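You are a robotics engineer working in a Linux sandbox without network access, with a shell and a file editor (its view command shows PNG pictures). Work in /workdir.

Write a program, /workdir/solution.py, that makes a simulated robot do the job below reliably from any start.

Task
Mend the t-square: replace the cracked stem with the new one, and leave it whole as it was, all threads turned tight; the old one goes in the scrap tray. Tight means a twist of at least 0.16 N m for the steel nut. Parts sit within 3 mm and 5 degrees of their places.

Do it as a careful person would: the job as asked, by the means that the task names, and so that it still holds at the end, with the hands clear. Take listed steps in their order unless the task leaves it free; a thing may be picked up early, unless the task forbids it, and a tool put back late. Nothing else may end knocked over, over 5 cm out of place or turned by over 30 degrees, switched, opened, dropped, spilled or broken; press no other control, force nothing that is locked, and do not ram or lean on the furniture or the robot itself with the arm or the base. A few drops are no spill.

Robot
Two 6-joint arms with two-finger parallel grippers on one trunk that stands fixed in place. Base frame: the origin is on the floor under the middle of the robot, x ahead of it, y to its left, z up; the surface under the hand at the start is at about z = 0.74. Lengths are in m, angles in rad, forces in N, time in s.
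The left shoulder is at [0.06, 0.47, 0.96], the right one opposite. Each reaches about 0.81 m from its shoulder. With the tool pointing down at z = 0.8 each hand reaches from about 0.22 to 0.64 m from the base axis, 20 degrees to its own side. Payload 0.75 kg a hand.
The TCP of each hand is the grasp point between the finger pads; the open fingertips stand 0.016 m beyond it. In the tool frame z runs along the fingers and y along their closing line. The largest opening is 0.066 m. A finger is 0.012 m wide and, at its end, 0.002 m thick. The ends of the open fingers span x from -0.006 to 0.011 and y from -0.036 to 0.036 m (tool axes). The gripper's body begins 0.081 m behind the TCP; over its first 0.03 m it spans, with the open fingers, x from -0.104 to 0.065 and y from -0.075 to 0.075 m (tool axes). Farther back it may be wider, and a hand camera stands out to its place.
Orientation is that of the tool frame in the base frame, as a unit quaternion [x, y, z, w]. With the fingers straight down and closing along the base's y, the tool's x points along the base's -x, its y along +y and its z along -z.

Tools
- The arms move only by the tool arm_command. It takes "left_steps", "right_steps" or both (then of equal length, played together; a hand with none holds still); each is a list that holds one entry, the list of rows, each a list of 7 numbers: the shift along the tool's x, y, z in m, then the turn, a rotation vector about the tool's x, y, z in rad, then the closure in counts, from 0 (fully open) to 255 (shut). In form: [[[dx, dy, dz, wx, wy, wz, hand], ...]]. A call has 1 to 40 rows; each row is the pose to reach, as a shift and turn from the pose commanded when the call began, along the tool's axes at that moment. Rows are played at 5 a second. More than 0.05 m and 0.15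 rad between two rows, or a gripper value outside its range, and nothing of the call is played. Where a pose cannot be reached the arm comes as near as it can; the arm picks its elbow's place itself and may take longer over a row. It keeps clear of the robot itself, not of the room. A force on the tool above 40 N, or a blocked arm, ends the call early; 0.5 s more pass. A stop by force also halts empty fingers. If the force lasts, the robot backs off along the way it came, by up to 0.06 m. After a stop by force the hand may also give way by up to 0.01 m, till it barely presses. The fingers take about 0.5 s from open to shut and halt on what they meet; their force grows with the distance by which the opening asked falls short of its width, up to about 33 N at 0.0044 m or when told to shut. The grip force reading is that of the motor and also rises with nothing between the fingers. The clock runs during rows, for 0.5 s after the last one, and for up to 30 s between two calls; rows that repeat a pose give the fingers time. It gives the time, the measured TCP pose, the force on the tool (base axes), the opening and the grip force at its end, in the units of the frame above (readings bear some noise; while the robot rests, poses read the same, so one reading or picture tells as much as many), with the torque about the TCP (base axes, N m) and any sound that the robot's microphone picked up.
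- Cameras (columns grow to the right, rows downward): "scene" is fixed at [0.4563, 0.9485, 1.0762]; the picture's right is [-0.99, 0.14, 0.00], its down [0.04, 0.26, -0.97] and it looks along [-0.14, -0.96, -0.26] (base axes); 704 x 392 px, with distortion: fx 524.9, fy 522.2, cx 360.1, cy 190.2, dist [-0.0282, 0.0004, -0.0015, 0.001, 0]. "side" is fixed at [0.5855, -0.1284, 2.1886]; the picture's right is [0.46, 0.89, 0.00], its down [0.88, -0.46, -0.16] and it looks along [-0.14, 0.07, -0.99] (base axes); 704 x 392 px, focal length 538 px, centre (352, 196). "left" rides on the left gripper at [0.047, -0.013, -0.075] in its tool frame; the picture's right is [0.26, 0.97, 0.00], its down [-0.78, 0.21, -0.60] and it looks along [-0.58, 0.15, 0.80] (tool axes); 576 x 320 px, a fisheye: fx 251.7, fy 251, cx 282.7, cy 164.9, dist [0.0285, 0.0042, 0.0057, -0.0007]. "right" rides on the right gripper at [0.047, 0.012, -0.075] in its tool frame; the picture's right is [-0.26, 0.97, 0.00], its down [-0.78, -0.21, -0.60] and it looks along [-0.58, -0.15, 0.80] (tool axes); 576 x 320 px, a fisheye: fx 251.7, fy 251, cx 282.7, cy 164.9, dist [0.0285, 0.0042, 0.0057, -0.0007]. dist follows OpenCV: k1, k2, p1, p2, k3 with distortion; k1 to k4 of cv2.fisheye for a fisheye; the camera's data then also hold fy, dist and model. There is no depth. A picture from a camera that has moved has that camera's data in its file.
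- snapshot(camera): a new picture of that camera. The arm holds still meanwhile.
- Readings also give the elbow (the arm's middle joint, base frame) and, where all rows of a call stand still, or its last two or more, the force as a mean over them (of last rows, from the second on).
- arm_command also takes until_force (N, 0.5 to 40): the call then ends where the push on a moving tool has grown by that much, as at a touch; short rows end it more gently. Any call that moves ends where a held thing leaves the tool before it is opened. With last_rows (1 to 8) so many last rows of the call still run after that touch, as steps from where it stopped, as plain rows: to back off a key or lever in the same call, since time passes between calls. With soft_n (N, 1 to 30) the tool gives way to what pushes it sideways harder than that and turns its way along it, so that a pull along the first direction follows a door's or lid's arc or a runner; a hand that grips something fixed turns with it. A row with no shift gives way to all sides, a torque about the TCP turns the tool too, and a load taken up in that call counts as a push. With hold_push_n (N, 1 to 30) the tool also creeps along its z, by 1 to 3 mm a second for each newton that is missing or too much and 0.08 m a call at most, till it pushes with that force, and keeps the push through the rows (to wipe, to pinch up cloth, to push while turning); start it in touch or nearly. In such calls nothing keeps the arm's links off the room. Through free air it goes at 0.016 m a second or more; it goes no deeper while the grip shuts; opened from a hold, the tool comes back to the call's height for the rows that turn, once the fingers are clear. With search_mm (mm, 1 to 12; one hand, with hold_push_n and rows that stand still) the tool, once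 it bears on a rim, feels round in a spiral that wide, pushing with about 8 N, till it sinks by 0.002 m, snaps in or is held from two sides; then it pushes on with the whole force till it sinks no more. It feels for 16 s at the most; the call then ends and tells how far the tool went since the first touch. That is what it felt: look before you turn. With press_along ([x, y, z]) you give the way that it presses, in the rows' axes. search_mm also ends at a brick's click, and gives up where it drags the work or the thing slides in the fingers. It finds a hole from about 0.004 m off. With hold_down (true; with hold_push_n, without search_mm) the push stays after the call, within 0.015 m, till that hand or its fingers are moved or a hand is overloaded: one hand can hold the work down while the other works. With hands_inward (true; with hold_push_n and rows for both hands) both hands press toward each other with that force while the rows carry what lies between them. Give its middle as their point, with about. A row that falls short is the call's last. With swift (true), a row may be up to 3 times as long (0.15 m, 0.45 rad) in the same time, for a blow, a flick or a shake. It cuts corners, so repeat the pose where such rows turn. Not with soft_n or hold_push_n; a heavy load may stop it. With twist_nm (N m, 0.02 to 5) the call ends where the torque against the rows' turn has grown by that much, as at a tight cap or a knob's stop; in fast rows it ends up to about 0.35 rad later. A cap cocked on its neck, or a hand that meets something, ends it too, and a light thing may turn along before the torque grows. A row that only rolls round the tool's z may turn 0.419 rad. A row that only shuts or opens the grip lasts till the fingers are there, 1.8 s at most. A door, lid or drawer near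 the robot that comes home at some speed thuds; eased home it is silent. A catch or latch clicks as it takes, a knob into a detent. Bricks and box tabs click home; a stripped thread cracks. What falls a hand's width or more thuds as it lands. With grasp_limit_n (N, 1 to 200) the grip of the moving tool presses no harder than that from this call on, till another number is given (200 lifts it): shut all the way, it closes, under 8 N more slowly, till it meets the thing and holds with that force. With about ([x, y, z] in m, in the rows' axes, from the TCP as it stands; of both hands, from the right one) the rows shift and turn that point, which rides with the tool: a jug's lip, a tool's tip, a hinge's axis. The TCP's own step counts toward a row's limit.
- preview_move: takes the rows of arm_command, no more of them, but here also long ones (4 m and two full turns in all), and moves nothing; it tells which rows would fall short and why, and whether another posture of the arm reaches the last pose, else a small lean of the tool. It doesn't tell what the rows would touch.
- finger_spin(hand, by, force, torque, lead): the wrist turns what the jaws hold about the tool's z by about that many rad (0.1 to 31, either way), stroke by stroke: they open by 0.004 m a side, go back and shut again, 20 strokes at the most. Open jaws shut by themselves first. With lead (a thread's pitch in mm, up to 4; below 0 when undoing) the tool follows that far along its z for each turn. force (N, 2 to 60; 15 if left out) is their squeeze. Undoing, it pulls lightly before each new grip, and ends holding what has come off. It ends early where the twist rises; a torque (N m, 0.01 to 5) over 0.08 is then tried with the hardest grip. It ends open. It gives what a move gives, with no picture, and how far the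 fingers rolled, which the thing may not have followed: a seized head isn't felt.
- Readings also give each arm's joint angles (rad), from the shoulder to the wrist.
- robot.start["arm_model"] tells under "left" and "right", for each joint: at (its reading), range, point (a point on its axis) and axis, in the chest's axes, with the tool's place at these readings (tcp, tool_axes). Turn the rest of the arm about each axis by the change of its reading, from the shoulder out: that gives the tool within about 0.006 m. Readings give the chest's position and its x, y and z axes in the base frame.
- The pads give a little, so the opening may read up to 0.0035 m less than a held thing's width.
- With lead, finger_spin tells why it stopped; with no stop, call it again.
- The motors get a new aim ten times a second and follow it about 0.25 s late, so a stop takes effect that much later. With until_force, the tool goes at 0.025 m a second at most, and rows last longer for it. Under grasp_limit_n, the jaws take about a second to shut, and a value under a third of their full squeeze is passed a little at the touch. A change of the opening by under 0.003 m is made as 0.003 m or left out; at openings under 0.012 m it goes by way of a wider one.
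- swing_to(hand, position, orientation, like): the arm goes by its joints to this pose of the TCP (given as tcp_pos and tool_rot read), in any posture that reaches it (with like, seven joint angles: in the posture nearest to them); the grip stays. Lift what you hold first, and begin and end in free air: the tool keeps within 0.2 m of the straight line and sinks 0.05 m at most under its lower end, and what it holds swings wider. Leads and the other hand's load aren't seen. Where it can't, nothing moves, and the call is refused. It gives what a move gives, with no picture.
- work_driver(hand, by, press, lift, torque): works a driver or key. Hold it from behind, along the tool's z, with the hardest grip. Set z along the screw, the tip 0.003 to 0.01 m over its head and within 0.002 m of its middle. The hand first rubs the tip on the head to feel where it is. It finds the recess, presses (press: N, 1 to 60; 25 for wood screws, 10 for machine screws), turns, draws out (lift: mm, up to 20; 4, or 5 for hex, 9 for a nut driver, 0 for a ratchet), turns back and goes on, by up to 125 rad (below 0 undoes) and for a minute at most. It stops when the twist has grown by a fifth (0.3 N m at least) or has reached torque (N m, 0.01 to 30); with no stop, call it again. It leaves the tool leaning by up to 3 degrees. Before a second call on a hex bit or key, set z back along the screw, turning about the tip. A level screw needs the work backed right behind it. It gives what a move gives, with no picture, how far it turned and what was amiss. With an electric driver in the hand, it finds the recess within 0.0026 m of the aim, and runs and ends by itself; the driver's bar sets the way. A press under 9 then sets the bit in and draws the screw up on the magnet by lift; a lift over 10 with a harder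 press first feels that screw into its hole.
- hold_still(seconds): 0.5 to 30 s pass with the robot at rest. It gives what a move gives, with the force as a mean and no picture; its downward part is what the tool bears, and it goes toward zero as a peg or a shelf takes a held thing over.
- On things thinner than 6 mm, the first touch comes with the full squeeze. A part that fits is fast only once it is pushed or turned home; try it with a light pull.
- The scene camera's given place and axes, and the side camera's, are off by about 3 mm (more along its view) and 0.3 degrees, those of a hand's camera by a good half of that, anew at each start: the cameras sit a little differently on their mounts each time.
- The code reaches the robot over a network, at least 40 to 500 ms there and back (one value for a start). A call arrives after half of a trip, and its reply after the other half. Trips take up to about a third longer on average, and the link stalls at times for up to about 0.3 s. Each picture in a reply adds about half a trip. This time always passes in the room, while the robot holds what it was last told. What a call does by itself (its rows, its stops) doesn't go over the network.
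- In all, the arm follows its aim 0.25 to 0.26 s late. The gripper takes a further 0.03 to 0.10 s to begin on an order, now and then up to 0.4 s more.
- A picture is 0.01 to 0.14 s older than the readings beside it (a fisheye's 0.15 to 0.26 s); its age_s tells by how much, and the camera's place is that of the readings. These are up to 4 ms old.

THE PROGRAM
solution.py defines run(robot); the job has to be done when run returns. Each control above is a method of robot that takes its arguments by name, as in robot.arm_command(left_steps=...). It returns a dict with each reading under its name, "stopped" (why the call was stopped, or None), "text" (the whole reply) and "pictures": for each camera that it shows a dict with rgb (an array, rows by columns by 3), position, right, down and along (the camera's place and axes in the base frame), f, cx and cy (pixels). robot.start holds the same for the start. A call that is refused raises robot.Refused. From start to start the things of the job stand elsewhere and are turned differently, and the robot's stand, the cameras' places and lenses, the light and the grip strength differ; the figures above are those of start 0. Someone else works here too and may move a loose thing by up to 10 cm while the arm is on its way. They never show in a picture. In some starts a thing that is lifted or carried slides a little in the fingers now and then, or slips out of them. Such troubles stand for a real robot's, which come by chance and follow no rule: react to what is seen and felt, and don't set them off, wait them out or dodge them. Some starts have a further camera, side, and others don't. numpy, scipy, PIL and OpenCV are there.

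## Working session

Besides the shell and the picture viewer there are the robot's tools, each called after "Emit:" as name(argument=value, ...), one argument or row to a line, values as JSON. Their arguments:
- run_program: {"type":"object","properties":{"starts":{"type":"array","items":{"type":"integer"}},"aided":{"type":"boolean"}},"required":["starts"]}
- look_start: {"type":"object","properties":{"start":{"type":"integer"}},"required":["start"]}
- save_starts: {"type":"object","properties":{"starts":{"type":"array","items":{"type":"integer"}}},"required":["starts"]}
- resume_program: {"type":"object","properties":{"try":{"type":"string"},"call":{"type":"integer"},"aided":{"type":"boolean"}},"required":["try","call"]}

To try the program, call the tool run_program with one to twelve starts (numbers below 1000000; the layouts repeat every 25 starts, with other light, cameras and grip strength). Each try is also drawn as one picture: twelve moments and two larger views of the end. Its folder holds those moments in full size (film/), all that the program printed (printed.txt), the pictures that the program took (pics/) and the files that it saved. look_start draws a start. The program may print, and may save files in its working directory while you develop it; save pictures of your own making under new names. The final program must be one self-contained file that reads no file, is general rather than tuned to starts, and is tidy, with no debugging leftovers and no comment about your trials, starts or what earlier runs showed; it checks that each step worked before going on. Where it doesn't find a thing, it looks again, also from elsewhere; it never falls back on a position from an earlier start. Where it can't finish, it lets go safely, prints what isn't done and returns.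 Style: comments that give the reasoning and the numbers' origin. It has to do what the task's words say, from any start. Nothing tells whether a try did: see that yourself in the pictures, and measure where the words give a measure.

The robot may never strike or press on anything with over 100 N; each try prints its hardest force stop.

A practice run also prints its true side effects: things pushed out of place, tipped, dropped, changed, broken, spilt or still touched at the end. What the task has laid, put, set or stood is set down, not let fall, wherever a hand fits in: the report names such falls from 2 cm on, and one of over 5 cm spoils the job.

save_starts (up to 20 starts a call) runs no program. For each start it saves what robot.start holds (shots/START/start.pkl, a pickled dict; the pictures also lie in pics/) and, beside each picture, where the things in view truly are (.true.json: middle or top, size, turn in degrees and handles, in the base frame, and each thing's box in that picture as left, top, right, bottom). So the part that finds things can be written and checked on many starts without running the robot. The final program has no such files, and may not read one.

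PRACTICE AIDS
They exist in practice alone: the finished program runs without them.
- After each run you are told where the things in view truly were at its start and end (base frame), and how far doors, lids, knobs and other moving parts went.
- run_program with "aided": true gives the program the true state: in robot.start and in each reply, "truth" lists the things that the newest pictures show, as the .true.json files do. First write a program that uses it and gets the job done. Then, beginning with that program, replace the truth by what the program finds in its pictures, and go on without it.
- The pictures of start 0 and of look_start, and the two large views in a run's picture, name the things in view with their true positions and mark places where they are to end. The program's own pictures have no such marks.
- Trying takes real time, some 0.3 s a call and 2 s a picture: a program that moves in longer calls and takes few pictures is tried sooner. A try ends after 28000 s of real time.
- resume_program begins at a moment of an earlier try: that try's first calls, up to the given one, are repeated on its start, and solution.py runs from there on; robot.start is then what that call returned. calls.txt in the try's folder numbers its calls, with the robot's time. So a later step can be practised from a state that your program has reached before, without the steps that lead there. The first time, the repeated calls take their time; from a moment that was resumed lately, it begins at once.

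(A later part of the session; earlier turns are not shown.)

```bash
cd /workdir && ls && cat build.sh && wc -l parts/* && cat harness.py && cat drops.py
```

```text
aided.py
build.sh
bundle.py
cp.py
dev.py
drops.py
e1.py
e2.py
e3.py
e4.py
e5.py
e_base.py
ed.py
err1.py
errmodel.py
exp_base.py
exp_common.py
exp_tq.py
fing.py
fingers0.py
gentle.py
geo1.py
geo2.py
harness.py
kin0.py
lag.py
lag2.py
lag3.py
lay.py
lg.py
mont.py
mt.py
o1.txt
o2.txt
p1.py
p2.py
p3.py
parts
parts_v1
parts_v2
parts_v3
parts_v4
pics
raw.py
reach.py
replay.py
res.py
runs
shots
show.py
slips.py
solution.py
start0
summ.py
t_b.py
t_crop.py
t_dbg.py
t_dbg2.py
t_fall.py
t_free.py
t_hue.py
t_long.py
t_long2.py
t_long3.py
t_long4.py
t_long5.py
t_nut.py
t_nut2.py
t_nut3.py
t_push.py
t_set.py
t_spot.py
t_strip.py
t_tray.py
t_weak.py
t_weak2.py
tips.py
tri.py
v
#!/bin/bash
cd /workdir; cat parts/*.py "$@" > solution.py; python3 -c "import ast;ast.parse(open('solution.py').read())"
   141 parts/10_geometry.py
   151 parts/20_models.py
   236 parts/30_fit.py
   114 parts/35_find.py
   327 parts/40_arm.py
    97 parts/50_world.py
   318 parts/60_eyes.py
   438 parts/70_hands.py
   356 parts/80_job.py
  2178 total


# ======== development harness (not part of the final program)
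import pickle,io,base64,zlib
LOG=[]
class Spy:
    def __init__(s,robot,n=0): s.r=robot; s.start=robot.start; s.Refused=robot.Refused; s.n=n; s.last=robot.start; s.seen=robot.start.get('truth',[])
    def __getattr__(s,name):
        def call(**kw):
            r=getattr(s.r,name)(**kw); s.n+=1; s.last=r
            if r.get('truth'): s.seen=r['truth']
            for l in extra(r):
                if l and not l.startswith(QUIET): note('TEXT',name,l[:200])
            LOG.append((s.n,name,kw,r)); return r
        return call
SPY=None
QUIET=('taken',)
def tr(*names):
    return [(t['name'][:9],t['centre'],t['yaw'],t['tilt']) for t in SPY.seen if t['name'] in names and 'centre' in t]
def extra(r):
    return [l for l in r['text'].split('\n') if not any(l.startswith(k) for k in ('left_','right_','chest','time','left joints','right joints'))]
def note(*a): print(f'[{SPY.n}]',*a,file=open('notes.txt','a'))
def rep(arm,tag,frame=None):
    r=arm.reply; T=arm.tool if frame is None else inverse(frame)@arm.tool
    note(f'{tag} t={r["time"]} tcp',np.round(T[:3,3]*1e3,1),'tilt',np.round(T[:2,2]/DEG,1),'j6 %.2f'%arm.q[5],'w',arm.opening,'F',r.get(arm.side+'_mean force',r[arm.side+'_force']),'Mz',r[arm.side+'_ft_torque'][2],'g',r[arm.side+'_grasp_force'],r['stopped'] or '',extra(r) or '')
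class P(pickle.Pickler):
    def persistent_id(s,o):
        if o is SPY: return 'SPY'
        if isinstance(o,type) and globals().get(o.__name__) is o and o.__module__==P.__module__: return o.__name__
        if isinstance(o,Shape):
            for k,v in globals().items():
                if v is o: return k
class U(pickle.Unpickler):
    def persistent_load(s,k): return globals()[k]
def checkpoint(job,name):
    b=io.BytesIO(); P(b,protocol=2).dump((SPY.n,job)); open(f'cp_{name}.pkl','wb').write(b.getvalue()); note('checkpoint',name)
KEEP=[]
def keep(V,name,f):
    KEEP.append((SPY.n,name,V.rgb.astype(np.uint8) if not KEEP or KEEP[-1][0]!=SPY.n else KEEP[-1][2],{k:v for k,v in V.__dict__.items() if k not in('rgb','log','arm','hidden')},V.arm.mount,V.arm.opening,f.T,(f.edges.pixels,f.found) if f.count else None))
RESUME=None
def run(robot):
    global SPY
    np.set_printoptions(precision=2,suppress=True,linewidth=200)
    SPY=Spy(robot); pickle.dump({k:v for k,v in robot.start.items() if k!='pictures'},open('start.pkl','wb'))
    try:
        if RESUME:
            SPY.n,job=U(io.BytesIO(zlib.decompress(base64.b64decode(RESUME)))).load()
        else: job=Job(SPY)
        job.work()
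    except Exception as e:
        import traceback; note(traceback.format_exc()); print('FAILED',SPY.n,repr(e))
    finally: pickle.dump([(n,a,k,{x:y for x,y in r.items() if x!='pictures'}) for n,a,k,r in LOG],open('log.pkl','wb')); pickle.dump(KEEP,open('keep.pkl','wb'))


# ======== drop tests
RNG=None
COUNT={"first nut":3,"second nut":3,"clamp strip":3,"cracked stem":1,"new stem":0}
_lift=Job.lift
def lift(self,arm,part):
    global RNG
    if RNG is None: RNG=np.random.default_rng(int(abs(SPY.start['left_tcp_pos'][0])*1e4)+int(abs(SPY.start['right_tcp_pos'][1])*1e7)+SEED)
    _lift(self,arm,part)
    if COUNT.get(part.name,0)<=0 or arm is not self.left or -part.place[2,2]<np.cos(26*DEG): return
    COUNT[part.name]-=1
    big=part.shape is STEM
    for _ in range(200):
        r=RNG.choice([0.003,0.012,0.035]) if not big else RNG.choice([0.002,0.01])
        tilt=RNG.normal(0,1,3)*np.array([1,1,.7])*DEG*(RNG.choice([3,15]) if not big else 2)
        T=self.where(self.jig)@pose(np.r_[part.home[:2,3]+RNG.normal(0,r,2),0.066],turn(tilt))
        if part in self.nuts: T=T@flat_pose(0,0,0,yaw_of(self.where(part))-yaw_of(T))
        low=apply(T,part.shape.points)[:,2].min()
        T=raised(T,max(0,MAT+0.06-low))
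        if arm.reaches(T@inverse(part.place),0.005) and T[0,3]>0.34 and (T@inverse(part.place))[2,2]<-np.cos(30*DEG): break
    arm.go(T@inverse(part.place))
    arm.jaws(part.width+0.02); arm.jaws(0)
    note('DROP',part.name,(inverse(self.where(self.jig))@T)[:3,3]*1e3,tilt/DEG)
    raise Setback('dropped on purpose')
Job.lift=lift
Job.TRIES=14
_regain=Job.regain
def regain(self,item):
    _regain(self,item)
    if item in self.parts:
        T=inverse(self.where(self.jig))@self.where(item); top=item.shape.points[:,2].max()
        note('REGAIN',item.name,apply(T,(0.134*(item.shape is STEM),0,top/2))*1e3,'yaw %.0f tilt %.0f'%(yaw_of(T)/DEG,tilt_of(T)/DEG),'flat',item.flat,'studs',item.on_studs,'TRUE',rel(item))
Job.regain=regain
def rel(item):
    J=TRUTH.get('setting jig')
    if not J: return
    Tj=flat_pose(*J['centre'][:2],MAT,J['yaw']*DEG)@pose((-0.14,0,0))
    return [(apply(inverse(Tj),t['centre'])*1e3,round(t['yaw']-J['yaw']),t['tilt']) for t in SPY.seen if 'centre' in t and (t['name']==item.name or 'nut' in item.name and 'nut' in t['name'])]
TRUTH={}
_snap=Job.snap
def snap(self,arm):
    v=_snap(self,arm); TRUTH.update({t['name']:t for t in SPY.seen if 'centre' in t}); return v
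Job.snap=snap
_steps=Job.steps
Job.steps=lambda self:_steps(self)[:4]
SEED=1
```

```bash
cd /workdir && cat parts/80_job*
```

```text
# ---------------------------------------------------------------- the job

class Job(Hands):
    THREAD = 6 * MM  # a nut rises this far before it is free, 1 mm a turn
    TRIES = 8

    def __init__(self, robot):
        super().__init__(robot)
        self.slid = pose()  # how far the jig has been drawn from where it stood

    # ---- getting ready

    def survey(self):
        """Finds jig, tray and board, and where the mat is bare."""
        for arm in (self.right, self.left):
            arm.go(pose((0.34, np.sign(arm.chain.shoulder[1]) * 0.23, MAT + 0.28), downward(0)))
        for thing, y in ((self.jig, 0.05), (self.tray, 0.3), (self.board, -0.35)):
            if not thing.known:
                self.find(thing, (0.45, y))
        # Once both hands have seen the jig, each knows where the other is.
        middle = apply(self.where(self.jig), (0.14, 0, 0))
        for point in ((middle[0] - 0.05, min(middle[1], -0.12)), (0.36, 0.35), (0.36, 0.1)):
            view = self.look_out([[*point, MAT]], 0.24)
            self.look(view, self.jig)
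            self.chart(view)
        self.stand_by(self.right)

    def put_off(self, item):
        """A fallen nut that is not found or got at may lie under the old stem; it waits till that is gone."""
        return (item in self.nuts and item.missed > 1 and item.undone > self.THREAD
                and self.old.holder is not self.tray)

    def find_all(self):
        for item in self.things + self.parts:
            if (item.lost if item in self.parts else not item.known) and not self.put_off(item):
                self.find(item)

    def in_reach(self, jig, spare):
        """Whether the left hand gets to both nuts upright, as it must to turn them."""
        places = [apply(jig, nut.home[:3, 3] + UP * up) for nut in self.nuts for up in (0.02, 0.05)]
        return all(self.left.reaches(pose(place, downward(0)), spare) for place in places)

    def bring_jig_near(self):
        """Draws the jig nearer if a nut is out of reach, by the least that will do."""
        jig = self.where(self.jig)
        if self.in_reach(jig, self.SPARE):
            return
        # Drawn sideways at its head, a plate turns about a point 0.7 of its length away.
        pivot = pose((0.21, 0, 0))
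        moves = sorted(((a, x, y) for a in np.arange(-24, 25, 2) * DEG for x in np.arange(-0.1, 0.101, 0.01)
                        for y in np.arange(-0.06, 0.061, 0.01)), key=lambda m: np.hypot(0.21 * m[0], 2 * np.hypot(*m[1:])))
        rim = Shape([box(-47, 327, -102, 102, 0, 1, "plate")]).points  # the plate and 12 mm around it
        for move in moves:
            at = lambda share: jig @ pivot @ flat_pose(share * move[1], share * move[2], 0, share * move[0]) @ inverse(pivot)
            if (self.in_reach(at(1), 3 * self.SPARE)
                    and not any(self.height_at(apply(at(share), rim))[1].any() for share in (0.5, 1))):
                return self.slide_jig(at(1))
        raise Setback("the nuts are out of reach")

    def slide_jig(self, goal):
        """Takes the jig by the two stop blocks at the near end of the head and slides it along the mat."""
        arm, jig = self.left, self.jig
        for part in self.held_by(arm):
            self.set_aside(arm, part)
        goal = inverse(self.where(jig)) @ goal
        grips = [pinch((0, side * 0.058, PLATE_TOP + 4 * MM), -side * np.pi / 2, lean * DEG, 1.5 * MM)
                 for lean in (0, 10, 20, 30) for side in (-1, 1)]
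        grip = next((grip for grip in grips if all(arm.reaches(raised(self.where(jig) @ T @ grip, up), self.SPARE)
                                                   for T in (pose(), goal) for up in (0, 0.07))), None)
        if grip is None:
            raise Setback("the setting jig is out of reach")
        self.travel(arm, raised(self.where(jig) @ grip, 0.035))
        arm.jaws(OPENING)
        for _ in range(2):
            self.check(arm, jig)
            arm.go(self.where(jig) @ grip, speed=0.04)
        arm.settle(self.where(jig) @ grip)
        arm.jaws(0)
        if abs(arm.opening - 0.053) > 0.003:  # the blocks' outer faces are 54 mm apart
            raise Setback("the fingers did not get hold of the setting jig")
        self.check(arm, jig)
        goal, beyond = self.where(jig) @ goal, np.zeros(6)
        for tries in range(5):
            before = self.where(jig)
            hold = inverse(before) @ arm.tool
            way = gap(arm.tool, goal @ hold)
            note("slide", way[:2] * 1e3, way[5] / DEG, arm.reply["left_force"], arm.reply["left_ft_torque"], tr("setting jig"))  # DEV
            if np.linalg.norm(way[:2]) < 2 * MM and abs(way[5]) < 1.5 * DEG:
                break
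            # The drag holds the soft joints back, so what they fell short is added to the aim.
            beyond += way * [1, 1, 0, 0, 0, 0.3] * (tries > 0)
            arm.go(shifted(goal @ hold, np.clip(beyond, -0.015, 0.015)), speed=0.025, free=False)
            self.map.move(jig, arm.tool @ inverse(hold))
            self.map.loosen(jig, 3 * MM, 2 * DEG)
            self.check(arm, jig)
            self.slid = self.where(jig) @ inverse(before) @ self.slid
        arm.jaws(OPENING)
        arm.rise(0.04, speed=0.06)
        self.map.loosen(jig, 1 * MM, 1 * DEG)
        self.check(arm, jig)

    def put_jig_back(self):
        if np.abs(self.slid - pose()).max() > 0:
            self.slide_jig(inverse(self.slid) @ self.where(self.jig))

    # ---- the nuts

    def put_by(self, nut):
        """Stands a loose nut upright on a free spot; one that has toppled, in up to three goes."""
        arm = self.left
        for _ in range(4):
            self.take(arm, nut)
            if arm.upright:
                arm.wind(0)
            self.set_aside(arm, nut)
            if not nut.lost:
                return
            self.find(nut)
        raise Setback(f"the {nut.name} cannot be stood up")

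    def grip_on_stud(self, nut, start, inset=0.0):
        """Winds the open hand to `start` and takes a nut on its stud. Gives its rise over the seat.

        With `inset` the nut comes that much nearer to the pads' middle, off the wrist's axis.
        """
        arm = self.left
        over = lambda: pose(self.where(nut)[:3, 3] + UP * self.NUT_GRIP, downward(heading(arm.tool))) @ pose((-inset, 0, 0))
        if np.linalg.norm((over() - arm.tool)[:3, 3]) > 0.008 or not arm.upright:
            self.travel(arm, raised(self.where(nut) @ self.nut_grips(nut)[0], 0.025))
        arm.jaws(NUT_WIDTH + 0.02)
        # As the wrist winds back, the fingertips sweep over the strip.
        clearance = arm.tool[2, 3] - TIP - MAT - NUT_SEAT
        if clearance < 4 * MM:
            arm.rise(6 * MM - clearance, speed=0.04)
        arm.wind(start)
        if (arm.tool - over())[2, 3] > 0.012:
            self.check(arm, self.jig)
            arm.go(raised(over(), 2 * MM), speed=0.04)
        nut.sure = False
        self.map.loosen(self.jig, 0.7 * MM, 0.3 * DEG)  # turning a nut may shift the jig a little
        if not self.see(self.check(arm, self.jig), nut, leeway((0.3, 0.3, 1), 0.3)):
            raise self.lose(nut)
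        rise = float(np.clip((nut.place - nut.home)[2, 3], 0, self.THREAD))
        nut.place = raised(nut.home, rise)
        arm.settle(over())
        rep(arm, "grip", self.where(nut))  # DEV
        # The head lies loose between low blocks, and a hand that crept upward would lift it out.
        self.shut_on(arm, nut, press=3 * MM)
        return rise

    def remove_nut(self, nut):
        arm, stroke = self.left, STROKE / (2 * np.pi) * MM
        for _ in range(14):
            if not nut.on_studs:
                break
            rise = self.grip_on_stud(nut, STROKE / 2)
            arm.roll(-STROKE)
            nut.place = raised(nut.home, min(rise + stroke, self.THREAD))
            # The turns count only as far as the pictures show that the nut has followed.
            nut.undone = min(nut.undone, rise + MM) + stroke
            note("undo", rise * 1e3, nut.undone * 1e3, tr("steel nut"))  # DEV
            if nut.undone > self.THREAD + 0.3 * MM:
                self.take_over(arm, nut, pose(UP * self.NUT_GRIP, downward(heading(arm.tool) - yaw_of(self.where(nut)))))
        else:
            raise Setback(f"the {nut.name} does not come off")
        if not self.put_off(nut):
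            self.put_by(nut)

    def fit_nut(self, nut):
        arm = self.left
        if not nut.on_studs:
            self.take(arm, nut)
            if -nut.place[2, 2] < np.cos(8 * DEG):  # askew in the fingers, it could not be turned
                self.put_by(nut)
                self.take(arm, nut)
            self.put_on(arm, nut, NUT_SEAT + self.THREAD)
        for _ in range(14):
            rise = self.grip_on_stud(nut, -STROKE / 2)
            # The stop on twist comes late in fast rows, so the last turns are made at half speed.
            free = arm.roll(STROKE, rate=0.4 if rise > 1.8 * MM else 0.2, twist_nm=0.1)
            turned = arm.rolled + STROKE / 2
            rise -= turned / (2 * np.pi) * MM
            nut.place = raised(nut.home, max(rise, 0))
            rep(arm, "stroke to %.2f" % (rise * 1e3), self.where(self.jig)); note(tr("steel nut"))  # DEV
            if not free and rise > 2 * MM:
                arm.roll(-min(turned + 0.2, STROKE))  # it binds well above its seat: ease it back
            elif not free and self.tighten(nut):
                break
        else:
            raise Setback(f"the {nut.name} did not come tight")
        arm.jaws(NUT_WIDTH + 0.012)
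        arm.rise(0.03, speed=0.08)
        self.confirm(nut, 4 * MM)  # its height shows less well from here than it did between the fingers

    def tighten(self, nut):
        """Turns a seated nut on in small steps; True if it took more than the 0.16 N m asked for.

        The reading holds about 0.04 N m of the wrist's own friction and 0.025 of noise, so the
        mean of two should reach 0.28. A weak gripper slips before that, with a peak each time the
        pads ride over one of the nut's twelve corners; then two fresh grips have to reach 0.21.
        """
        arm, peaks = self.left, []
        for _ in range(4):
            self.grip_on_stud(nut, -0.3, inset=2 * MM)
            start, twists = arm.tool, [0.0]
            for _ in range(14):  # 0.2 rad to take up the give, and a twelfth of a turn
                arm.roll(0.05)
                twists.append(arm.reply[arm.side + "_ft_torque"][2])
                # Slipping pads also wander, and would come off the nut in the end.
                way = (arm.tool - start)[:3, 3]
                if np.mean(twists[-2:]) > 0.28 or np.linalg.norm(way[:2]) > 2.5 * MM or way[2] > 1.5 * MM:
                    break
            peaks.append(np.convolve(twists, [0.5, 0.5]).max())
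            note("tighten", twists, way * 1e3, tr("steel nut"))  # DEV
            if peaks[-1] > 0.28 or sum(peak > 0.21 for peak in peaks) >= 2:
                return True
            if peaks[-1] < 0.14:  # it is not on its seat after all
                break
        return False

    def confirm(self, part, within):
        """Makes sure by a picture that a part sits down on its seat."""
        if not self.see(self.check(self.left, self.jig), part, leeway((0.5, 0.5, 2), (2, 1, 0.5))):
            raise self.lose(part)
        note("confirm", part.name, (part.place - part.home)[:3, 3] * 1e3)  # DEV
        off = (part.place - part.home)[:3, 3]
        if max(np.linalg.norm(off[:2]), off[2]) > within:
            raise Setback(f"the {part.name} is not down on its seat")
        part.place, part.sure = part.home, True

    # ---- strip and stems

    def remove_strip(self):
        self.take(self.left, self.strip)
        self.set_aside(self.left, self.strip)

    def fit_strip(self):
        self.take(self.left, self.strip)
        if abs(self.strip.place[0, 3]) > 0.014 or self.strip.place[0, 2] > 0.15:  # held too far off for the studs
            self.remove_strip()
            self.take(self.left, self.strip)
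        self.put_on(self.left, self.strip, STRIP_SEAT)
        self.left.rise(0.035, speed=0.08)
        self.confirm(self.strip, 2.5 * MM)

    def scrap_old_stem(self):
        arm, stem = self.left, self.old
        self.take(arm, stem)
        # The tail points away from the robot, and the stem's middle goes to the tray's.
        way = 0 if np.cos(yaw_of(self.where(self.tray))) > 0 else np.pi
        at = lambda height: self.where(self.tray) @ flat_pose(0, 0, height, way) @ pose((-0.134, 0, 0)) @ inverse(stem.place)
        # The fingertips stand out below the stem, so it is let go 5 mm over the tray's floor.
        for height, speed in ((0.065, 0.15), (0.04, 0.08), (0.016, 0.05)):
            arm.go(at(height), speed=speed)
            self.see_held(self.check(arm, self.tray), stem)
        arm.go(at(0.009), speed=0.02)
        rep(arm, "in tray"); note(tr("cracked stem"))  # DEV
        self.release(arm, stem, self.tray, 4 * MM)
        arm.rise(0.12, speed=0.1)
        self.see_lying(self.check(arm, self.tray), stem)
        if (np.abs(apply(stem.place, STEM.points)) > [0.182, 0.067, 0.02]).any():
            raise Setback("the cracked stem does not lie inside the scrap tray")

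    def hand_over(self):
        """The right hand fetches the new stem by its tail and holds it out for the left."""
        left, right, stem = self.left, self.right, self.new
        grip = self.head_grips()[0]
        meeting = flat_pose(0.42, 0.15, MAT + 0.07, -np.pi / 2)  # both arms reach it with room to spare
        self.travel(left, pose((0, 0.08, 0.08)) @ meeting @ grip)
        left.jaws(OPENING)
        # Leaning back by 20 degrees, the hand keeps clear of the left one and sees the whole stem.
        self.take(right, stem, [pinch((along * MM, 0, STEM_HEIGHT / 2), np.pi, 20 * DEG, 5.5 * MM) for along in (252, 270, 212)])
        right.go(self.level(stem, np.r_[self.where(stem)[:2, 3], meeting[2, 3]]) @ inverse(stem.place), meeting @ inverse(stem.place))
        self.see_held(self.snap(right), stem)
        place = stem.place
        for height, shift, angle in ((0.05, 8, 3), (0.02, 2, 1), (0, 1, 1)):
            T = raised(self.where(stem) @ grip, height)
            left.go(T, speed=0.08 if height else 0.04)
            if not self.see(self.snap(left), stem, leeway(shift, angle, (0.08, 0, 0))):
                stem.place = place
                raise Setback("the left hand does not see the new stem")
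        left.settle(self.where(stem) @ grip)
        self.shut_on(left, stem)
        self.take_over(left, stem, grip)
        right.jaws(OPENING)
        right.rise(0.04, speed=0.15)
        self.stand_by(right)

    def fit_new_stem(self):
        arm, stem = self.left, self.new
        for nut in self.nuts:
            if not nut.sure:
                self.put_by(nut)
        if stem.holder is self.right or stem.holder is not arm and self.choose(arm, stem, self.head_grips()) is None:
            self.hand_over()
        self.take(arm, stem)
        self.put_on(arm, stem, STEM_SEAT)
        arm.rise(0.045, speed=0.08)
        self.confirm(stem, 2.5 * MM)

    # ---- the whole

    def steps(self):
        first, second = self.nuts
        return [("take off the first nut", lambda: self.remove_nut(first)),
                ("take off the second nut", lambda: self.remove_nut(second)),
                ("take off the clamp strip", self.remove_strip),
                ("lay the cracked stem in the scrap tray", self.scrap_old_stem),
                ("fit the new stem", self.fit_new_stem),
                ("fit the clamp strip", self.fit_strip),
                ("screw the first nut tight", lambda: self.fit_nut(first)),
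                ("screw the second nut tight", lambda: self.fit_nut(second))]

    def attempt(self, *actions):
        """Does some actions in a row, and all of them again after a setback. True once they are done."""
        for tries in range(self.TRIES):
            try:
                if tries:
                    self.recover()
                for action in actions:
                    action()
                return True
            except (Setback, self.robot.Refused) as setback:
                print(f"setback: {setback}")
                note("SETBACK", setback)  # DEV
        return False

    def let_go(self):
        """Sets down whatever is still held, and takes both hands away."""
        for arm in (self.left, self.right):
            for part in self.held_by(arm):
                self.lay_down(arm, part)
            self.stand_by(arm)
            arm.jaws(OPENING)

    def work(self):
        undone = self.steps()
        resumed = hasattr(self, "step"); undone = undone[getattr(self, "step", 0):]  # DEV
        if resumed: self.survey = lambda: None  # DEV
        if self.attempt(self.survey):
            self.__dict__.pop("survey", None); self.step = 8 - len(undone); checkpoint(self, "s%d" % self.step)  # DEV
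            while undone and self.attempt(self.find_all, self.bring_jig_near, undone[0][1]):
                undone.pop(0)
                self.step = 8 - len(undone); checkpoint(self, "s%d" % self.step)  # DEV
        missing = [name for name, _ in undone]
        if not self.attempt(self.let_go if undone else self.find_all, self.put_jig_back):
            missing.append("put the setting jig back")
        if not self.attempt(self.let_go):
            missing.append("take the hands away")
        print("not done: " + "; ".join(missing) if missing else "the t-square is mended")


def run(robot):
    Job(robot).work()
```

```bash
cd /workdir && cat parts/70_hands*
```

```text
# ---------------------------------------------------------------- finding, taking and setting down

def pinch(point, facing, lean, depth):
    """The tool with its pads at a point and its tips `depth` beyond, leaning back from `facing`."""
    axes = turn(UP * facing) @ turn((0, -lean, 0)) @ downward(0)
    return pose(point, axes) @ pose((-3 * MM, 0, depth - TIP))  # the tip's middle is 3 mm off the TCP


class Hands(Bench):
    """The moves that every step is made of."""

    CLEAR = 0.09  # with the TCP this high over the mat, the fingertips pass over everything
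    ROOM = 0.015  # the jaws open this much wider than a part
    NUT_GRIP = TIP + 4.5 * MM  # height of the TCP over a nut: the pads cover its knurled ring
    SPARE = 0.008  # reach kept in hand for what a closer look may change

    tray_pushed = False

    def travel(self, arm, T):
        """To a pose by way of the clear height."""
        now, level = arm.tool, max(MAT + self.CLEAR, T[2, 3])
        if np.linalg.norm(now[:2, 3] - T[:2, 3]) < 0.008 and abs(wrap(heading(now) - heading(T))) < 0.2:
            return arm.go(T, speed=0.06)
        ways = [raised(now, min(level, MAT + self.CLEAR) - now[2, 3])] if now[2, 3] < MAT + self.CLEAR - 0.005 else []
        arm.go(*ways, raised(T, level - T[2, 3]), T)

    def check(self, arm, *things):
        """Takes a picture and makes sure by it that things are where they were."""
        view = self.snap(arm)
        for thing in things:
            if thing is self.tray:  # its thin walls look alike, so it is never taken as well known
                self.map.loosen(thing, 5 * MM, 1.5 * DEG)
            if not self.look(view, thing):
                thing.known = False
                raise Setback(f"the {thing.name} is not where it was")
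        return view

    # ---- searching

    def look_out(self, points, height, turned=0.0):
        """Takes the nearer hand to see some points from a height over them; None if it cannot."""
        point = np.mean(points, 0)
        arm, other = (self.left, self.right) if point[1] > -0.1 else (self.right, self.left)
        bearing = arm.bearing(pose(point))
        # A held stem would swing far, so with one the hand keeps its heading.
        carrying = any(part.shape is STEM for part in self.held_by(arm))
        R = arm.tool[:3, :3] if carrying else downward(bearing / 2 + turned)
        # The camera is 75 mm over the TCP and 47 mm behind it. Its view begins straight below it
        # and is free of the fingers from about 8 to 25 degrees ahead of that.
        behind = unit(R[:, 0] * [1, 1, 0])
        middle, near = np.tan(np.array([20, 8]) * DEG) * (height + 0.075) - 0.047
        upright = pose(UP * height + behind * max(middle, near + ((points - point) @ behind).max()), R)
        # What lies too far out is seen with the hand leaning back.
        for lean in np.arange(0, 41, 5) * DEG:
            T = pose(point, turn(-lean * turn(UP * bearing)[:, 1])) @ upright
            # The hand stays clear of the trunk, and of what stands at the ends of the table.
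            T[:2, 3] = max(T[0, 3], 0.24), np.clip(T[1, 3], -0.48, 0.48)
            if arm.reaches(T, 0.015):
                if np.linalg.norm((T - other.tool)[:2, 3]) < 0.25 and not self.held_by(other):
                    self.stand_by(other)
                self.travel(arm, T)
                if not self.held_by(arm) and arm.closure:
                    arm.jaws(OPENING)
                return self.snap(arm)
        return None

    def stand_by(self, arm):
        """Takes a hand out of the other's way, to its own side."""
        self.travel(arm, pose((0.34, np.sign(arm.chain.shoulder[1]) * 0.3, MAT + 0.2), downward(0)))

    def sweep(self, near, height):
        """Pictures around a point first, then all over the table."""
        around = [near + 0.08 * np.array([np.cos(a), np.sin(a)]) for a in np.arange(6) * np.pi / 3]
        table = [np.array([x, y]) for x in np.arange(0.34, 0.7, 1.2 * height) for y in np.arange(-0.45, 0.46, 0.15)]
        points = [near] + around + sorted(table, key=lambda p: np.linalg.norm(p - near))
        return filter(None, (self.look_out([[*point, MAT + 0.02]], height) for point in points))

    def outline(self, item):
        return apply(self.where(item), item.shape.points)

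    def find_thing(self, thing, near):
        for view in self.sweep(np.array(near), 0.22):
            if self.spot_thing(view, thing, False):
                # It has to show again in a picture aimed straight at it.
                view = self.look_out(self.outline(thing), 0.19)
                if view and self.spot_thing(view, thing, True):
                    thing.known = True
                    return True
        return False

    def find_part(self, part, near):
        """A part has to show at one place from two sides, the hand's shadow falling differently."""
        height = 0.22 if part.shape is STEM else 0.1  # a nut has to be some 25 pixels wide to be told
        sightings = []
        for view in self.sweep(near, height):
            for turned in (None, 1, -1):
                view = self.look_out(self.outline(part), 0.85 * height, turned) if turned else view
                if view is None:
                    break
                for thing in (self.jig, self.tray):
                    self.look(view, thing)
                merit, middle = self.spot_part(view, part), self.outline(part).mean(0)
                if merit:
                    sightings.append((merit, middle, part.place, part.flat))
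                    same = [entry for entry in sightings if np.linalg.norm(entry[1] - middle) < 0.012]
                    if len(same) > 1 and sum(entry[0] for entry in same) > 60:
                        part.place, part.flat = max(same, key=lambda entry: entry[0])[2:]
                        self.regain(part)
                        return True
                elif not turned:
                    break
        return False

    def find(self, item, near=None):
        near = self.outline(item).mean(0)[:2] if near is None else near
        if item.missed > 3 or not (self.find_thing if item in self.things else self.find_part)(item, near):
            item.missed += 1
            raise Setback(f"the {item.name} is nowhere to be seen, or cannot be got at")

    # ---- taking

    @staticmethod
    def holds(arm, part):
        # The pads give, so the opening reads up to 3.5 mm less than the width.
        return -3.5 * MM < arm.opening - part.width < 1.5 * MM

    def see_lying(self, view, part):
        """Where a part lies. On the bare mat, less is known of the camera's own height and lean."""
        shift, angle = (3, 5 if part in self.nuts else 2) if not part.flat else ((2, 2, 0.5), (0.3, 0.3, 2)) if part.holder else ((2, 2, 1.2), (0.5, 0.5, 2))
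        if self.see(view, part, leeway(shift, angle, part.shape.points.mean(0))) is False:
            raise self.lose(part)

    def see_held(self, view, part):
        """Where a held part is in the fingers: it can slide and swivel between the pads."""
        A = carry_over(inverse(part.place) @ pose(UP * 0.012))
        free = spread(np.array([1.5, 0.5, 1.5]) * MM, np.array([1, 3, 0.7]) * DEG)
        if not self.holds(view.arm, part) or self.see(view, part, A @ free @ A.T, (3, 8)) is False:
            part.missed += 1
            raise Setback(f"the {part.name} has slipped in the fingers")

    def intrusion(self, T, part):
        """How far the hand at T, open around a part, reaches down into other things."""
        # A finger's blade widens from its tip: by 0.43 outward, 0.2 toward the camera and 0.36 away.
        blades = [(x, side * (part.width / 2 / MM + y), 16.7 - max(0, (y - 11) / 0.43, (x - 9) / 0.2, (-3 - x) / 0.36))
                  for x in range(-15, 16, 3) for y in range(3, 28, 4) for side in (1, -1)]
        body = [(x, y, -71) for x in np.linspace(-104, 65, 12) for y in np.linspace(-75, 75, 11)]  # with 10 mm to spare
        points = apply(T, np.array(blades + body) * MM)
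        return max(0, (MAT + self.height_at(points, [part])[0] - points[:, 2]).max() + 0.3 * MM)

    def gripping(self, part, grip):
        """The tool's pose for a grip (in the part's axes), kept off what lies beside the part."""
        T = self.where(part) @ grip
        return raised(T, self.intrusion(T, part))

    def nut_grips(self, nut):
        """Across the ring, however the nut lies, with the hand leaning by 30 degrees at most.

        First come the grips from which it can be laid level, then those with the least leans.
        """
        T, grips = self.where(nut), []
        bearing = self.left.bearing(T)
        for facing in bearing - yaw_of(T) + np.arange(0, 360, 10) * DEG:
            for swivel in np.arange(-165, 166, 15) * DEG:
                grip = (pinch(UP * 8 * MM, facing, swivel, 3.5 * MM) if swivel
                        else pose(UP * self.NUT_GRIP, downward(facing)))
                lean = np.pi - tilt_of(T @ grip)
                if lean < 31 * DEG:
                    cost = 10 * abs(self.overtilt(inverse(grip))) + swivel**2 + 2 * lean**2
                    grips.append((cost + 0.01 * abs(wrap(heading(T @ grip) - bearing)), grip))
        return [grip for _, grip in sorted(grips, key=lambda entry: entry[0])]

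    def strip_grips(self):
        """Across the strip, the tips 2.5 mm over its underside.

        Best is its middle, upright, with the wrist least turned at the jig; the rest are for after a fall.
        """
        straight = self.left.bearing(self.where(self.jig)) - yaw_of(self.where(self.jig))
        facings = sorted((np.pi / 2, -np.pi / 2), key=lambda a: abs(wrap(a - straight)))
        grips = [pinch((0, along * MM, 2.5 * MM), facing, lean * DEG, 0)
                 for along in (0, 15, -15, 28, -28) for lean in (0, 12, 24, -12, -24) for facing in facings]
        return [grip for grip in grips if tilt_of(self.where(self.strip) @ grip) > 149 * DEG]

    def head_grips(self):
        """Across the shank just behind the head, from where the camera sees both holes.

        The tips go 2 mm past the underside, and the hand leans as far as it must to reach the seat.
        """
        grips = [pinch((49 * MM, 0, STEM_HEIGHT / 2), 0, lean * DEG, 5.5 * MM) for lean in (8, 13, 18, 23)]
        seat = self.where(self.jig) @ self.old.home
        return [grip for grip in grips[:-1] if self.left.reaches(raised(seat, 0.04) @ grip, 0.012)] + grips[-1:]

    def grips(self, part):
        """The left hand's ways to take a part, in the part's axes, the best first."""
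        return self.nut_grips(part) if part in self.nuts else self.strip_grips() if part is self.strip else self.head_grips()

    def choose(self, arm, part, grips):
        """The first of some grips that the arm reaches and that leaves the fingers room."""
        for grip in grips:
            T = self.where(part) @ grip
            if (self.intrusion(T, part) < 4.5 * MM
                    and all(arm.reaches(raised(T, up), self.SPARE / 2) for up in (0, 0.05))):
                return grip
        return None

    def shut_on(self, arm, part, press=0.0):
        arm.jaws(0, press)
        if not self.holds(arm, part):
            if arm.opening < part.width / 2 and not isinstance(part.holder, Arm):
                raise self.lose(part)
            raise Setback(f"the fingers did not get hold of the {part.name}")

    def take_over(self, arm, part, grip):
        """Notes that the part is in the hand. The pads have drawn it to their middle and in line."""
        self.hand_to(part, arm)
        part.missed = 0
        part.place = nudge(step_of(part.place @ grip) * [1, 0, 1, 1, 1, 0]) @ inverse(grip)

    def take(self, arm, part, grips=None):
        """Picks a part up by one of some grips, and lifts it straight till it is above the studs."""
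        if part.holder is not arm:
            grip = self.choose(arm, part, grips or self.grips(part))
            if grip is None:
                self.lose(part)
                part.missed += 1
                if part.shape is not STEM:
                    self.dislodge(part)
                raise Setback(f"the {arm.side} hand cannot get at the {part.name}")
            self.travel(arm, raised(self.gripping(part, grip), 0.035))
            arm.jaws(part.width + self.ROOM)
            for _ in range(2):  # once from above, once with the fingers around it
                self.see_lying(self.check(arm, part.holder or self.jig), part)
                part.sure = False
                if arm.tool[2, 3] > self.gripping(part, grip)[2, 3] + 0.01:
                    arm.go(self.gripping(part, grip), speed=0.04)
            arm.settle(self.gripping(part, grip))
            rep(arm, "at " + part.name, self.where(part))  # DEV
            self.shut_on(arm, part)
            self.take_over(arm, part, grip)
        self.lift(arm, part)

    def fingertip(self, point, way):
        """The pose of the shut left hand with its tip at a point, a finger's back facing along `way`."""
        bearing = self.left.bearing(pose(point))
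        return pinch(point, bearing + wrap(np.arctan2(way[1], way[0]) + np.pi / 2 - bearing, np.pi), 0, 0)

    def shove(self, point, way):
        arm, T = self.left, self.fingertip(point, way)
        self.travel(arm, raised(T, 0.035))
        arm.jaws(0)
        self.check(arm, self.jig)
        arm.go(T, speed=0.04)
        arm.settle(T)
        arm.go(shifted(T, way), speed=0.025, free=False)
        arm.rise(0.05, speed=0.08)

    def dislodge(self, part):
        """Makes room around a fallen part that the fingers cannot get around.

        A tray close to it is pushed 35 mm away, which still counts as its place. Failing that, the part
        itself is pushed, which also makes it fall flat if it leans or stands on edge.
        """
        tray, outline = self.where(self.tray), self.outline(part)
        across = apply(inverse(tray), outline)[:, 1]
        if not self.tray_pushed and 0.065 < np.abs(across).min() < 0.1:
            away, self.tray_pushed = -np.sign(across[0]) * tray[:3, 1], True
            self.shove(tray[:3, 3] + 0.055 * away + 0.014 * UP, 0.042 * away)  # from inside, at the far wall
            self.map.move(self.tray, shifted(tray, 0.035 * away))
            return self.map.loosen(self.tray, 8 * MM, 4 * DEG)
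        T, middle, pushes = self.where(part), outline.mean(0), []
        yaw = np.arctan2(-T[0, 1], T[1, 1])
        for way, side, _ in turn(UP * (yaw + np.arange(8) * np.pi / 4)[:, None]).transpose(0, 2, 1):
            behind = ((outline - middle) @ way)[np.abs((outline - middle) @ side) < 6 * MM].min()
            tip = np.r_[(middle + (behind - 7 * MM) * way)[:2], outline[:, 2].max() - 6 * MM]
            for length in (0.02, 0.04, 0.07):
                track = np.array([tip + way * x + side * y for x in np.arange(-8 * MM, length + 12 * MM, 2 * MM)
                                  for y in np.arange(-9, 10, 3) * MM])
                tip[2] = max(tip[2], MAT + self.height_at(track)[0].max() + 2 * MM)
                end = flat_pose(*middle + way * length, yaw) @ pose(-part.shape.middle)
                if (tip[2] < outline[:, 2].max() - 3 * MM and end[0, 3] > 0.34  # well behind the table's front edge
                        and all(self.gaps(part, shifted(T, way * x)).min() > -3 * MM for x in np.linspace(0.01, length, 6))
                        and all(self.left.reaches(self.fingertip(tip + way * x, way), self.SPARE) for x in (0, length))):
                    part.place = raised(end, -self.gaps(part, end).min())
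                    useless = self.choose(self.left, part, self.grips(part)) is None
                    pushes.append((useless, length, tip.copy(), way * (length + 3 * MM)))
        part.place = T
        if pushes:
            self.shove(*min(pushes, key=lambda push: push[:2])[2:])

    def lift(self, arm, part):
        head = part.shape.points[part.shape.points[:, 0] < 0.05]
        rise = MAT + STUD_TOP + 0.012 - apply(self.where(part), head)[:, 2].min()
        if rise > 0.003:
            arm.rise(rise, speed=0.04)
        self.see_held(self.check(arm, self.jig) if arm is self.left else self.snap(arm), part)

    # ---- setting down

    def level(self, part, position):
        """A level pose at a position, turned as the part is now."""
        return flat_pose(*position, yaw_of(self.where(part)))

    def overtilt(self, place):
        """By how much a part is tilted in the fingers beyond what a lean of the hand makes up for."""
        swivel = np.arctan2(-place[0, 2], -place[2, 2])
        # The hand's body stands out less on the camera's side, so it can lean farther that way.
        return swivel - np.clip(swivel, -25 * DEG, 45 * DEG)

    def laying(self, part):
        """The tool's pose, over a level spot, that lays the held part there as level as can be."""
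        level = about(apply(part.place, part.shape.middle), turn((0, -self.overtilt(part.place), 0))) @ part.place
        return raised(inverse(level), -apply(inverse(level) @ part.place, part.shape.points)[:, 2].min())

    def free_place(self, arm, part):
        """The nearest spot where the held part can lie flat, with room for the hand around it."""
        height, taken = (a.reshape(self.bare.shape) for a in self.height_at(self.CHART.reshape(-1, 3)))
        unknown = ~self.bare & (height < MM)
        distance = lambda to: self.CELL * cv2.distanceTransform((~to).astype(np.uint8), cv2.DIST_L2, 3)
        home, laying, spots = self.where(self.jig) @ part.home, self.laying(part), []
        # On the jig's plate a part stays in view of the studs, which is worth a longer way.
        for base, extra in ((PLATE_TOP, 0), (0, 0.06)):
            free = ((distance(taken | (np.abs(height - base) > MM)) > 0.006) & (distance(height > base + MM) > 0.022)
                    & ((distance(unknown) > 0.012) | (base > 0)))
            cells = np.argwhere(free[::2, ::2]) * 2
            for quarter in (0, 1, -1):
                yaw = yaw_of(arm.tool @ inverse(laying)) + quarter * np.pi / 2
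                rim = np.rint(apply(flat_pose(0, 0, 0, yaw), part.shape.points[::3])[:, :2] / self.CELL).astype(int)
                rows, columns = np.clip(cells[:, None] + rim, 0, np.array(free.shape) - 1).T
                for place in self.CHART[tuple(cells[free[rows, columns].all(0)].T)]:
                    spots.append((np.linalg.norm((place - home[:3, 3])[:2]) + extra + 0.01 * abs(quarter), place + UP * base, yaw))
        too_far = np.inf
        for _, place, yaw in sorted(spots, key=lambda entry: entry[0]):
            T, out = flat_pose(*place, yaw), np.linalg.norm((place - arm.chain.shoulder)[:2])
            if out < too_far and self.intrusion(T @ laying, part) < 3 * MM:
                if all(arm.reaches(raised(T @ laying, up), 2 * self.SPARE) for up in (0, 0.06)):
                    return T
                too_far = max(out, 0.55)
        raise Setback(f"there is no free place for the {part.name}")

    def set_aside(self, arm, part):
        """Lays the held part on a free spot. If it cannot be laid level, it has to be found anew."""
        T = self.free_place(arm, part)
        holder = self.jig if T[2, 3] > MAT + MM else None
        spot = inverse(self.where(holder)) @ T
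        at = lambda gap: raised(self.where(holder) @ spot @ self.laying(part), gap)
        arm.go(at((arm.tool - at(0))[2, 3]))
        if holder is None:
            self.check(arm, self.tray, self.jig)
        arm.go(at(0.012), speed=0.1)
        self.see_held(self.check(arm, self.jig), part)
        for push in (1.0, 1.5, 2.0, 2.5):
            arm.go(at(-push * MM), speed=0.02, free=push == 1.0)
            if (arm.tool - at(0))[2, 3] < 1.0 * MM:
                break
        rep(arm, "set down", T)  # DEV
        tilted = abs(self.overtilt(part.place)) > 25 * DEG  # a nut rights itself from up to 40 degrees
        self.release(arm, part, holder, spot[2, 3])
        arm.rise(0.035, speed=0.08)
        if tilted:
            self.lose(part)
        else:
            self.see_lying(self.check(arm, self.jig), part)
            part.sure = True

    def lay_down(self, arm, part):
        """Lowers the held part onto whatever is beneath it, and lets go."""
        arm.rise(2 * MM - self.gaps(part, self.where(part)).min(), speed=0.04)
        arm.jaws(part.width + 0.012)
        self.lose(part)

    def release(self, arm, part, holder, height):
        """Opens the jaws over a support, at `height` in its holder's axes."""
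        arm.jaws(part.width + 0.012)
        self.hand_to(part, holder)
        middle = part.shape.middle
        part.place = flat_pose(*apply(part.place, middle)[:2], height, yaw_of(part.place)) @ pose(-middle * [1, 1, 0])
        part.flat = True

    def put_on(self, arm, part, seat):
        """Threads the held part's holes over the studs, lowers it to a height and lets go.

        A nut is first given half a turn, so that its thread holds it.
        """
        def at(height):
            T = self.where(self.jig) @ pose(np.r_[part.home[:2, 3], height])
            return (self.level(part, T[:3, 3]) if part in self.nuts else T) @ inverse(part.place)

        def sunk():
            self.see_held(self.check(arm, self.jig), part)
            S = inverse(self.where(self.jig) @ pose(np.r_[part.home[:2, 3], STUD_TOP])) @ self.where(part); note("   over studs", S[:3, 3] * 1e3, turn_of(S[:3, :3]) / DEG, arm.reply["left_force"])  # DEV
            return MAT + STUD_TOP - self.where(part)[2, 3]

        arm.go(at(STUD_TOP + 0.012))
        for tries in range(8):
            sunk()
            arm.go(at(STUD_TOP + 4.5 * MM), speed=0.03)
            arm.settle(at(STUD_TOP + 4.5 * MM), height=2.2 * MM, point=part.place[:3, 3])
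            sunk()
            arm.feel_down(at(STUD_TOP), part.place[:3, 3], 4 * MM)
            depth = sunk()
            if depth < 2 * MM:
                arm.feel_down(at(STUD_TOP - depth), part.place[:3, 3], 3.5 * MM, stir=(1.6 + 0.2 * tries) * MM)
                depth = sunk()
            if 0.8 * MM < depth < 2 * MM:
                arm.feel_down(at(STUD_TOP - depth), part.place[:3, 3], 3 * MM)
                depth = sunk()
            if depth > 2 * MM:
                break
            arm.rise(0.01, speed=0.04)
        else:
            raise Setback(f"the {part.name} did not go over the studs")
        for _ in range(6):
            height = self.where(part)[2, 3] - MAT
            if height < seat + 1.0 * MM:
                break
            arm.go(at(max(seat - 1.0 * MM, height - 8 * MM)), speed=0.025, free=False)
            rep(arm, "lowering", self.where(self.jig))  # DEV
        sunk()
        if part in self.nuts and arm.upright:
            arm.wind(min(arm.rolled + np.pi, STROKE / 2))
        self.release(arm, part, self.jig, seat)
        part.place, part.on_studs = pose(np.r_[part.home[:2, 3], seat]), True

    def recover(self):
        """After a setback: makes sure what the hands still hold, and lifts them clear."""
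        for arm in (self.left, self.right):
            for part in self.held_by(arm):
                arm.jaws(0)
                if not self.holds(arm, part):
                    self.lose(part)
                elif part.missed > 1:  # there is no telling how it lies in the fingers
                    self.lay_down(arm, part)
            if not self.held_by(arm) and arm.closure == 255:
                arm.jaws(max(arm.opening + 0.012, 0.03))
            rise = MAT + self.CLEAR - arm.tool[2, 3]
            if rise > 0.003:
                arm.rise(rise, speed=0.05)
```

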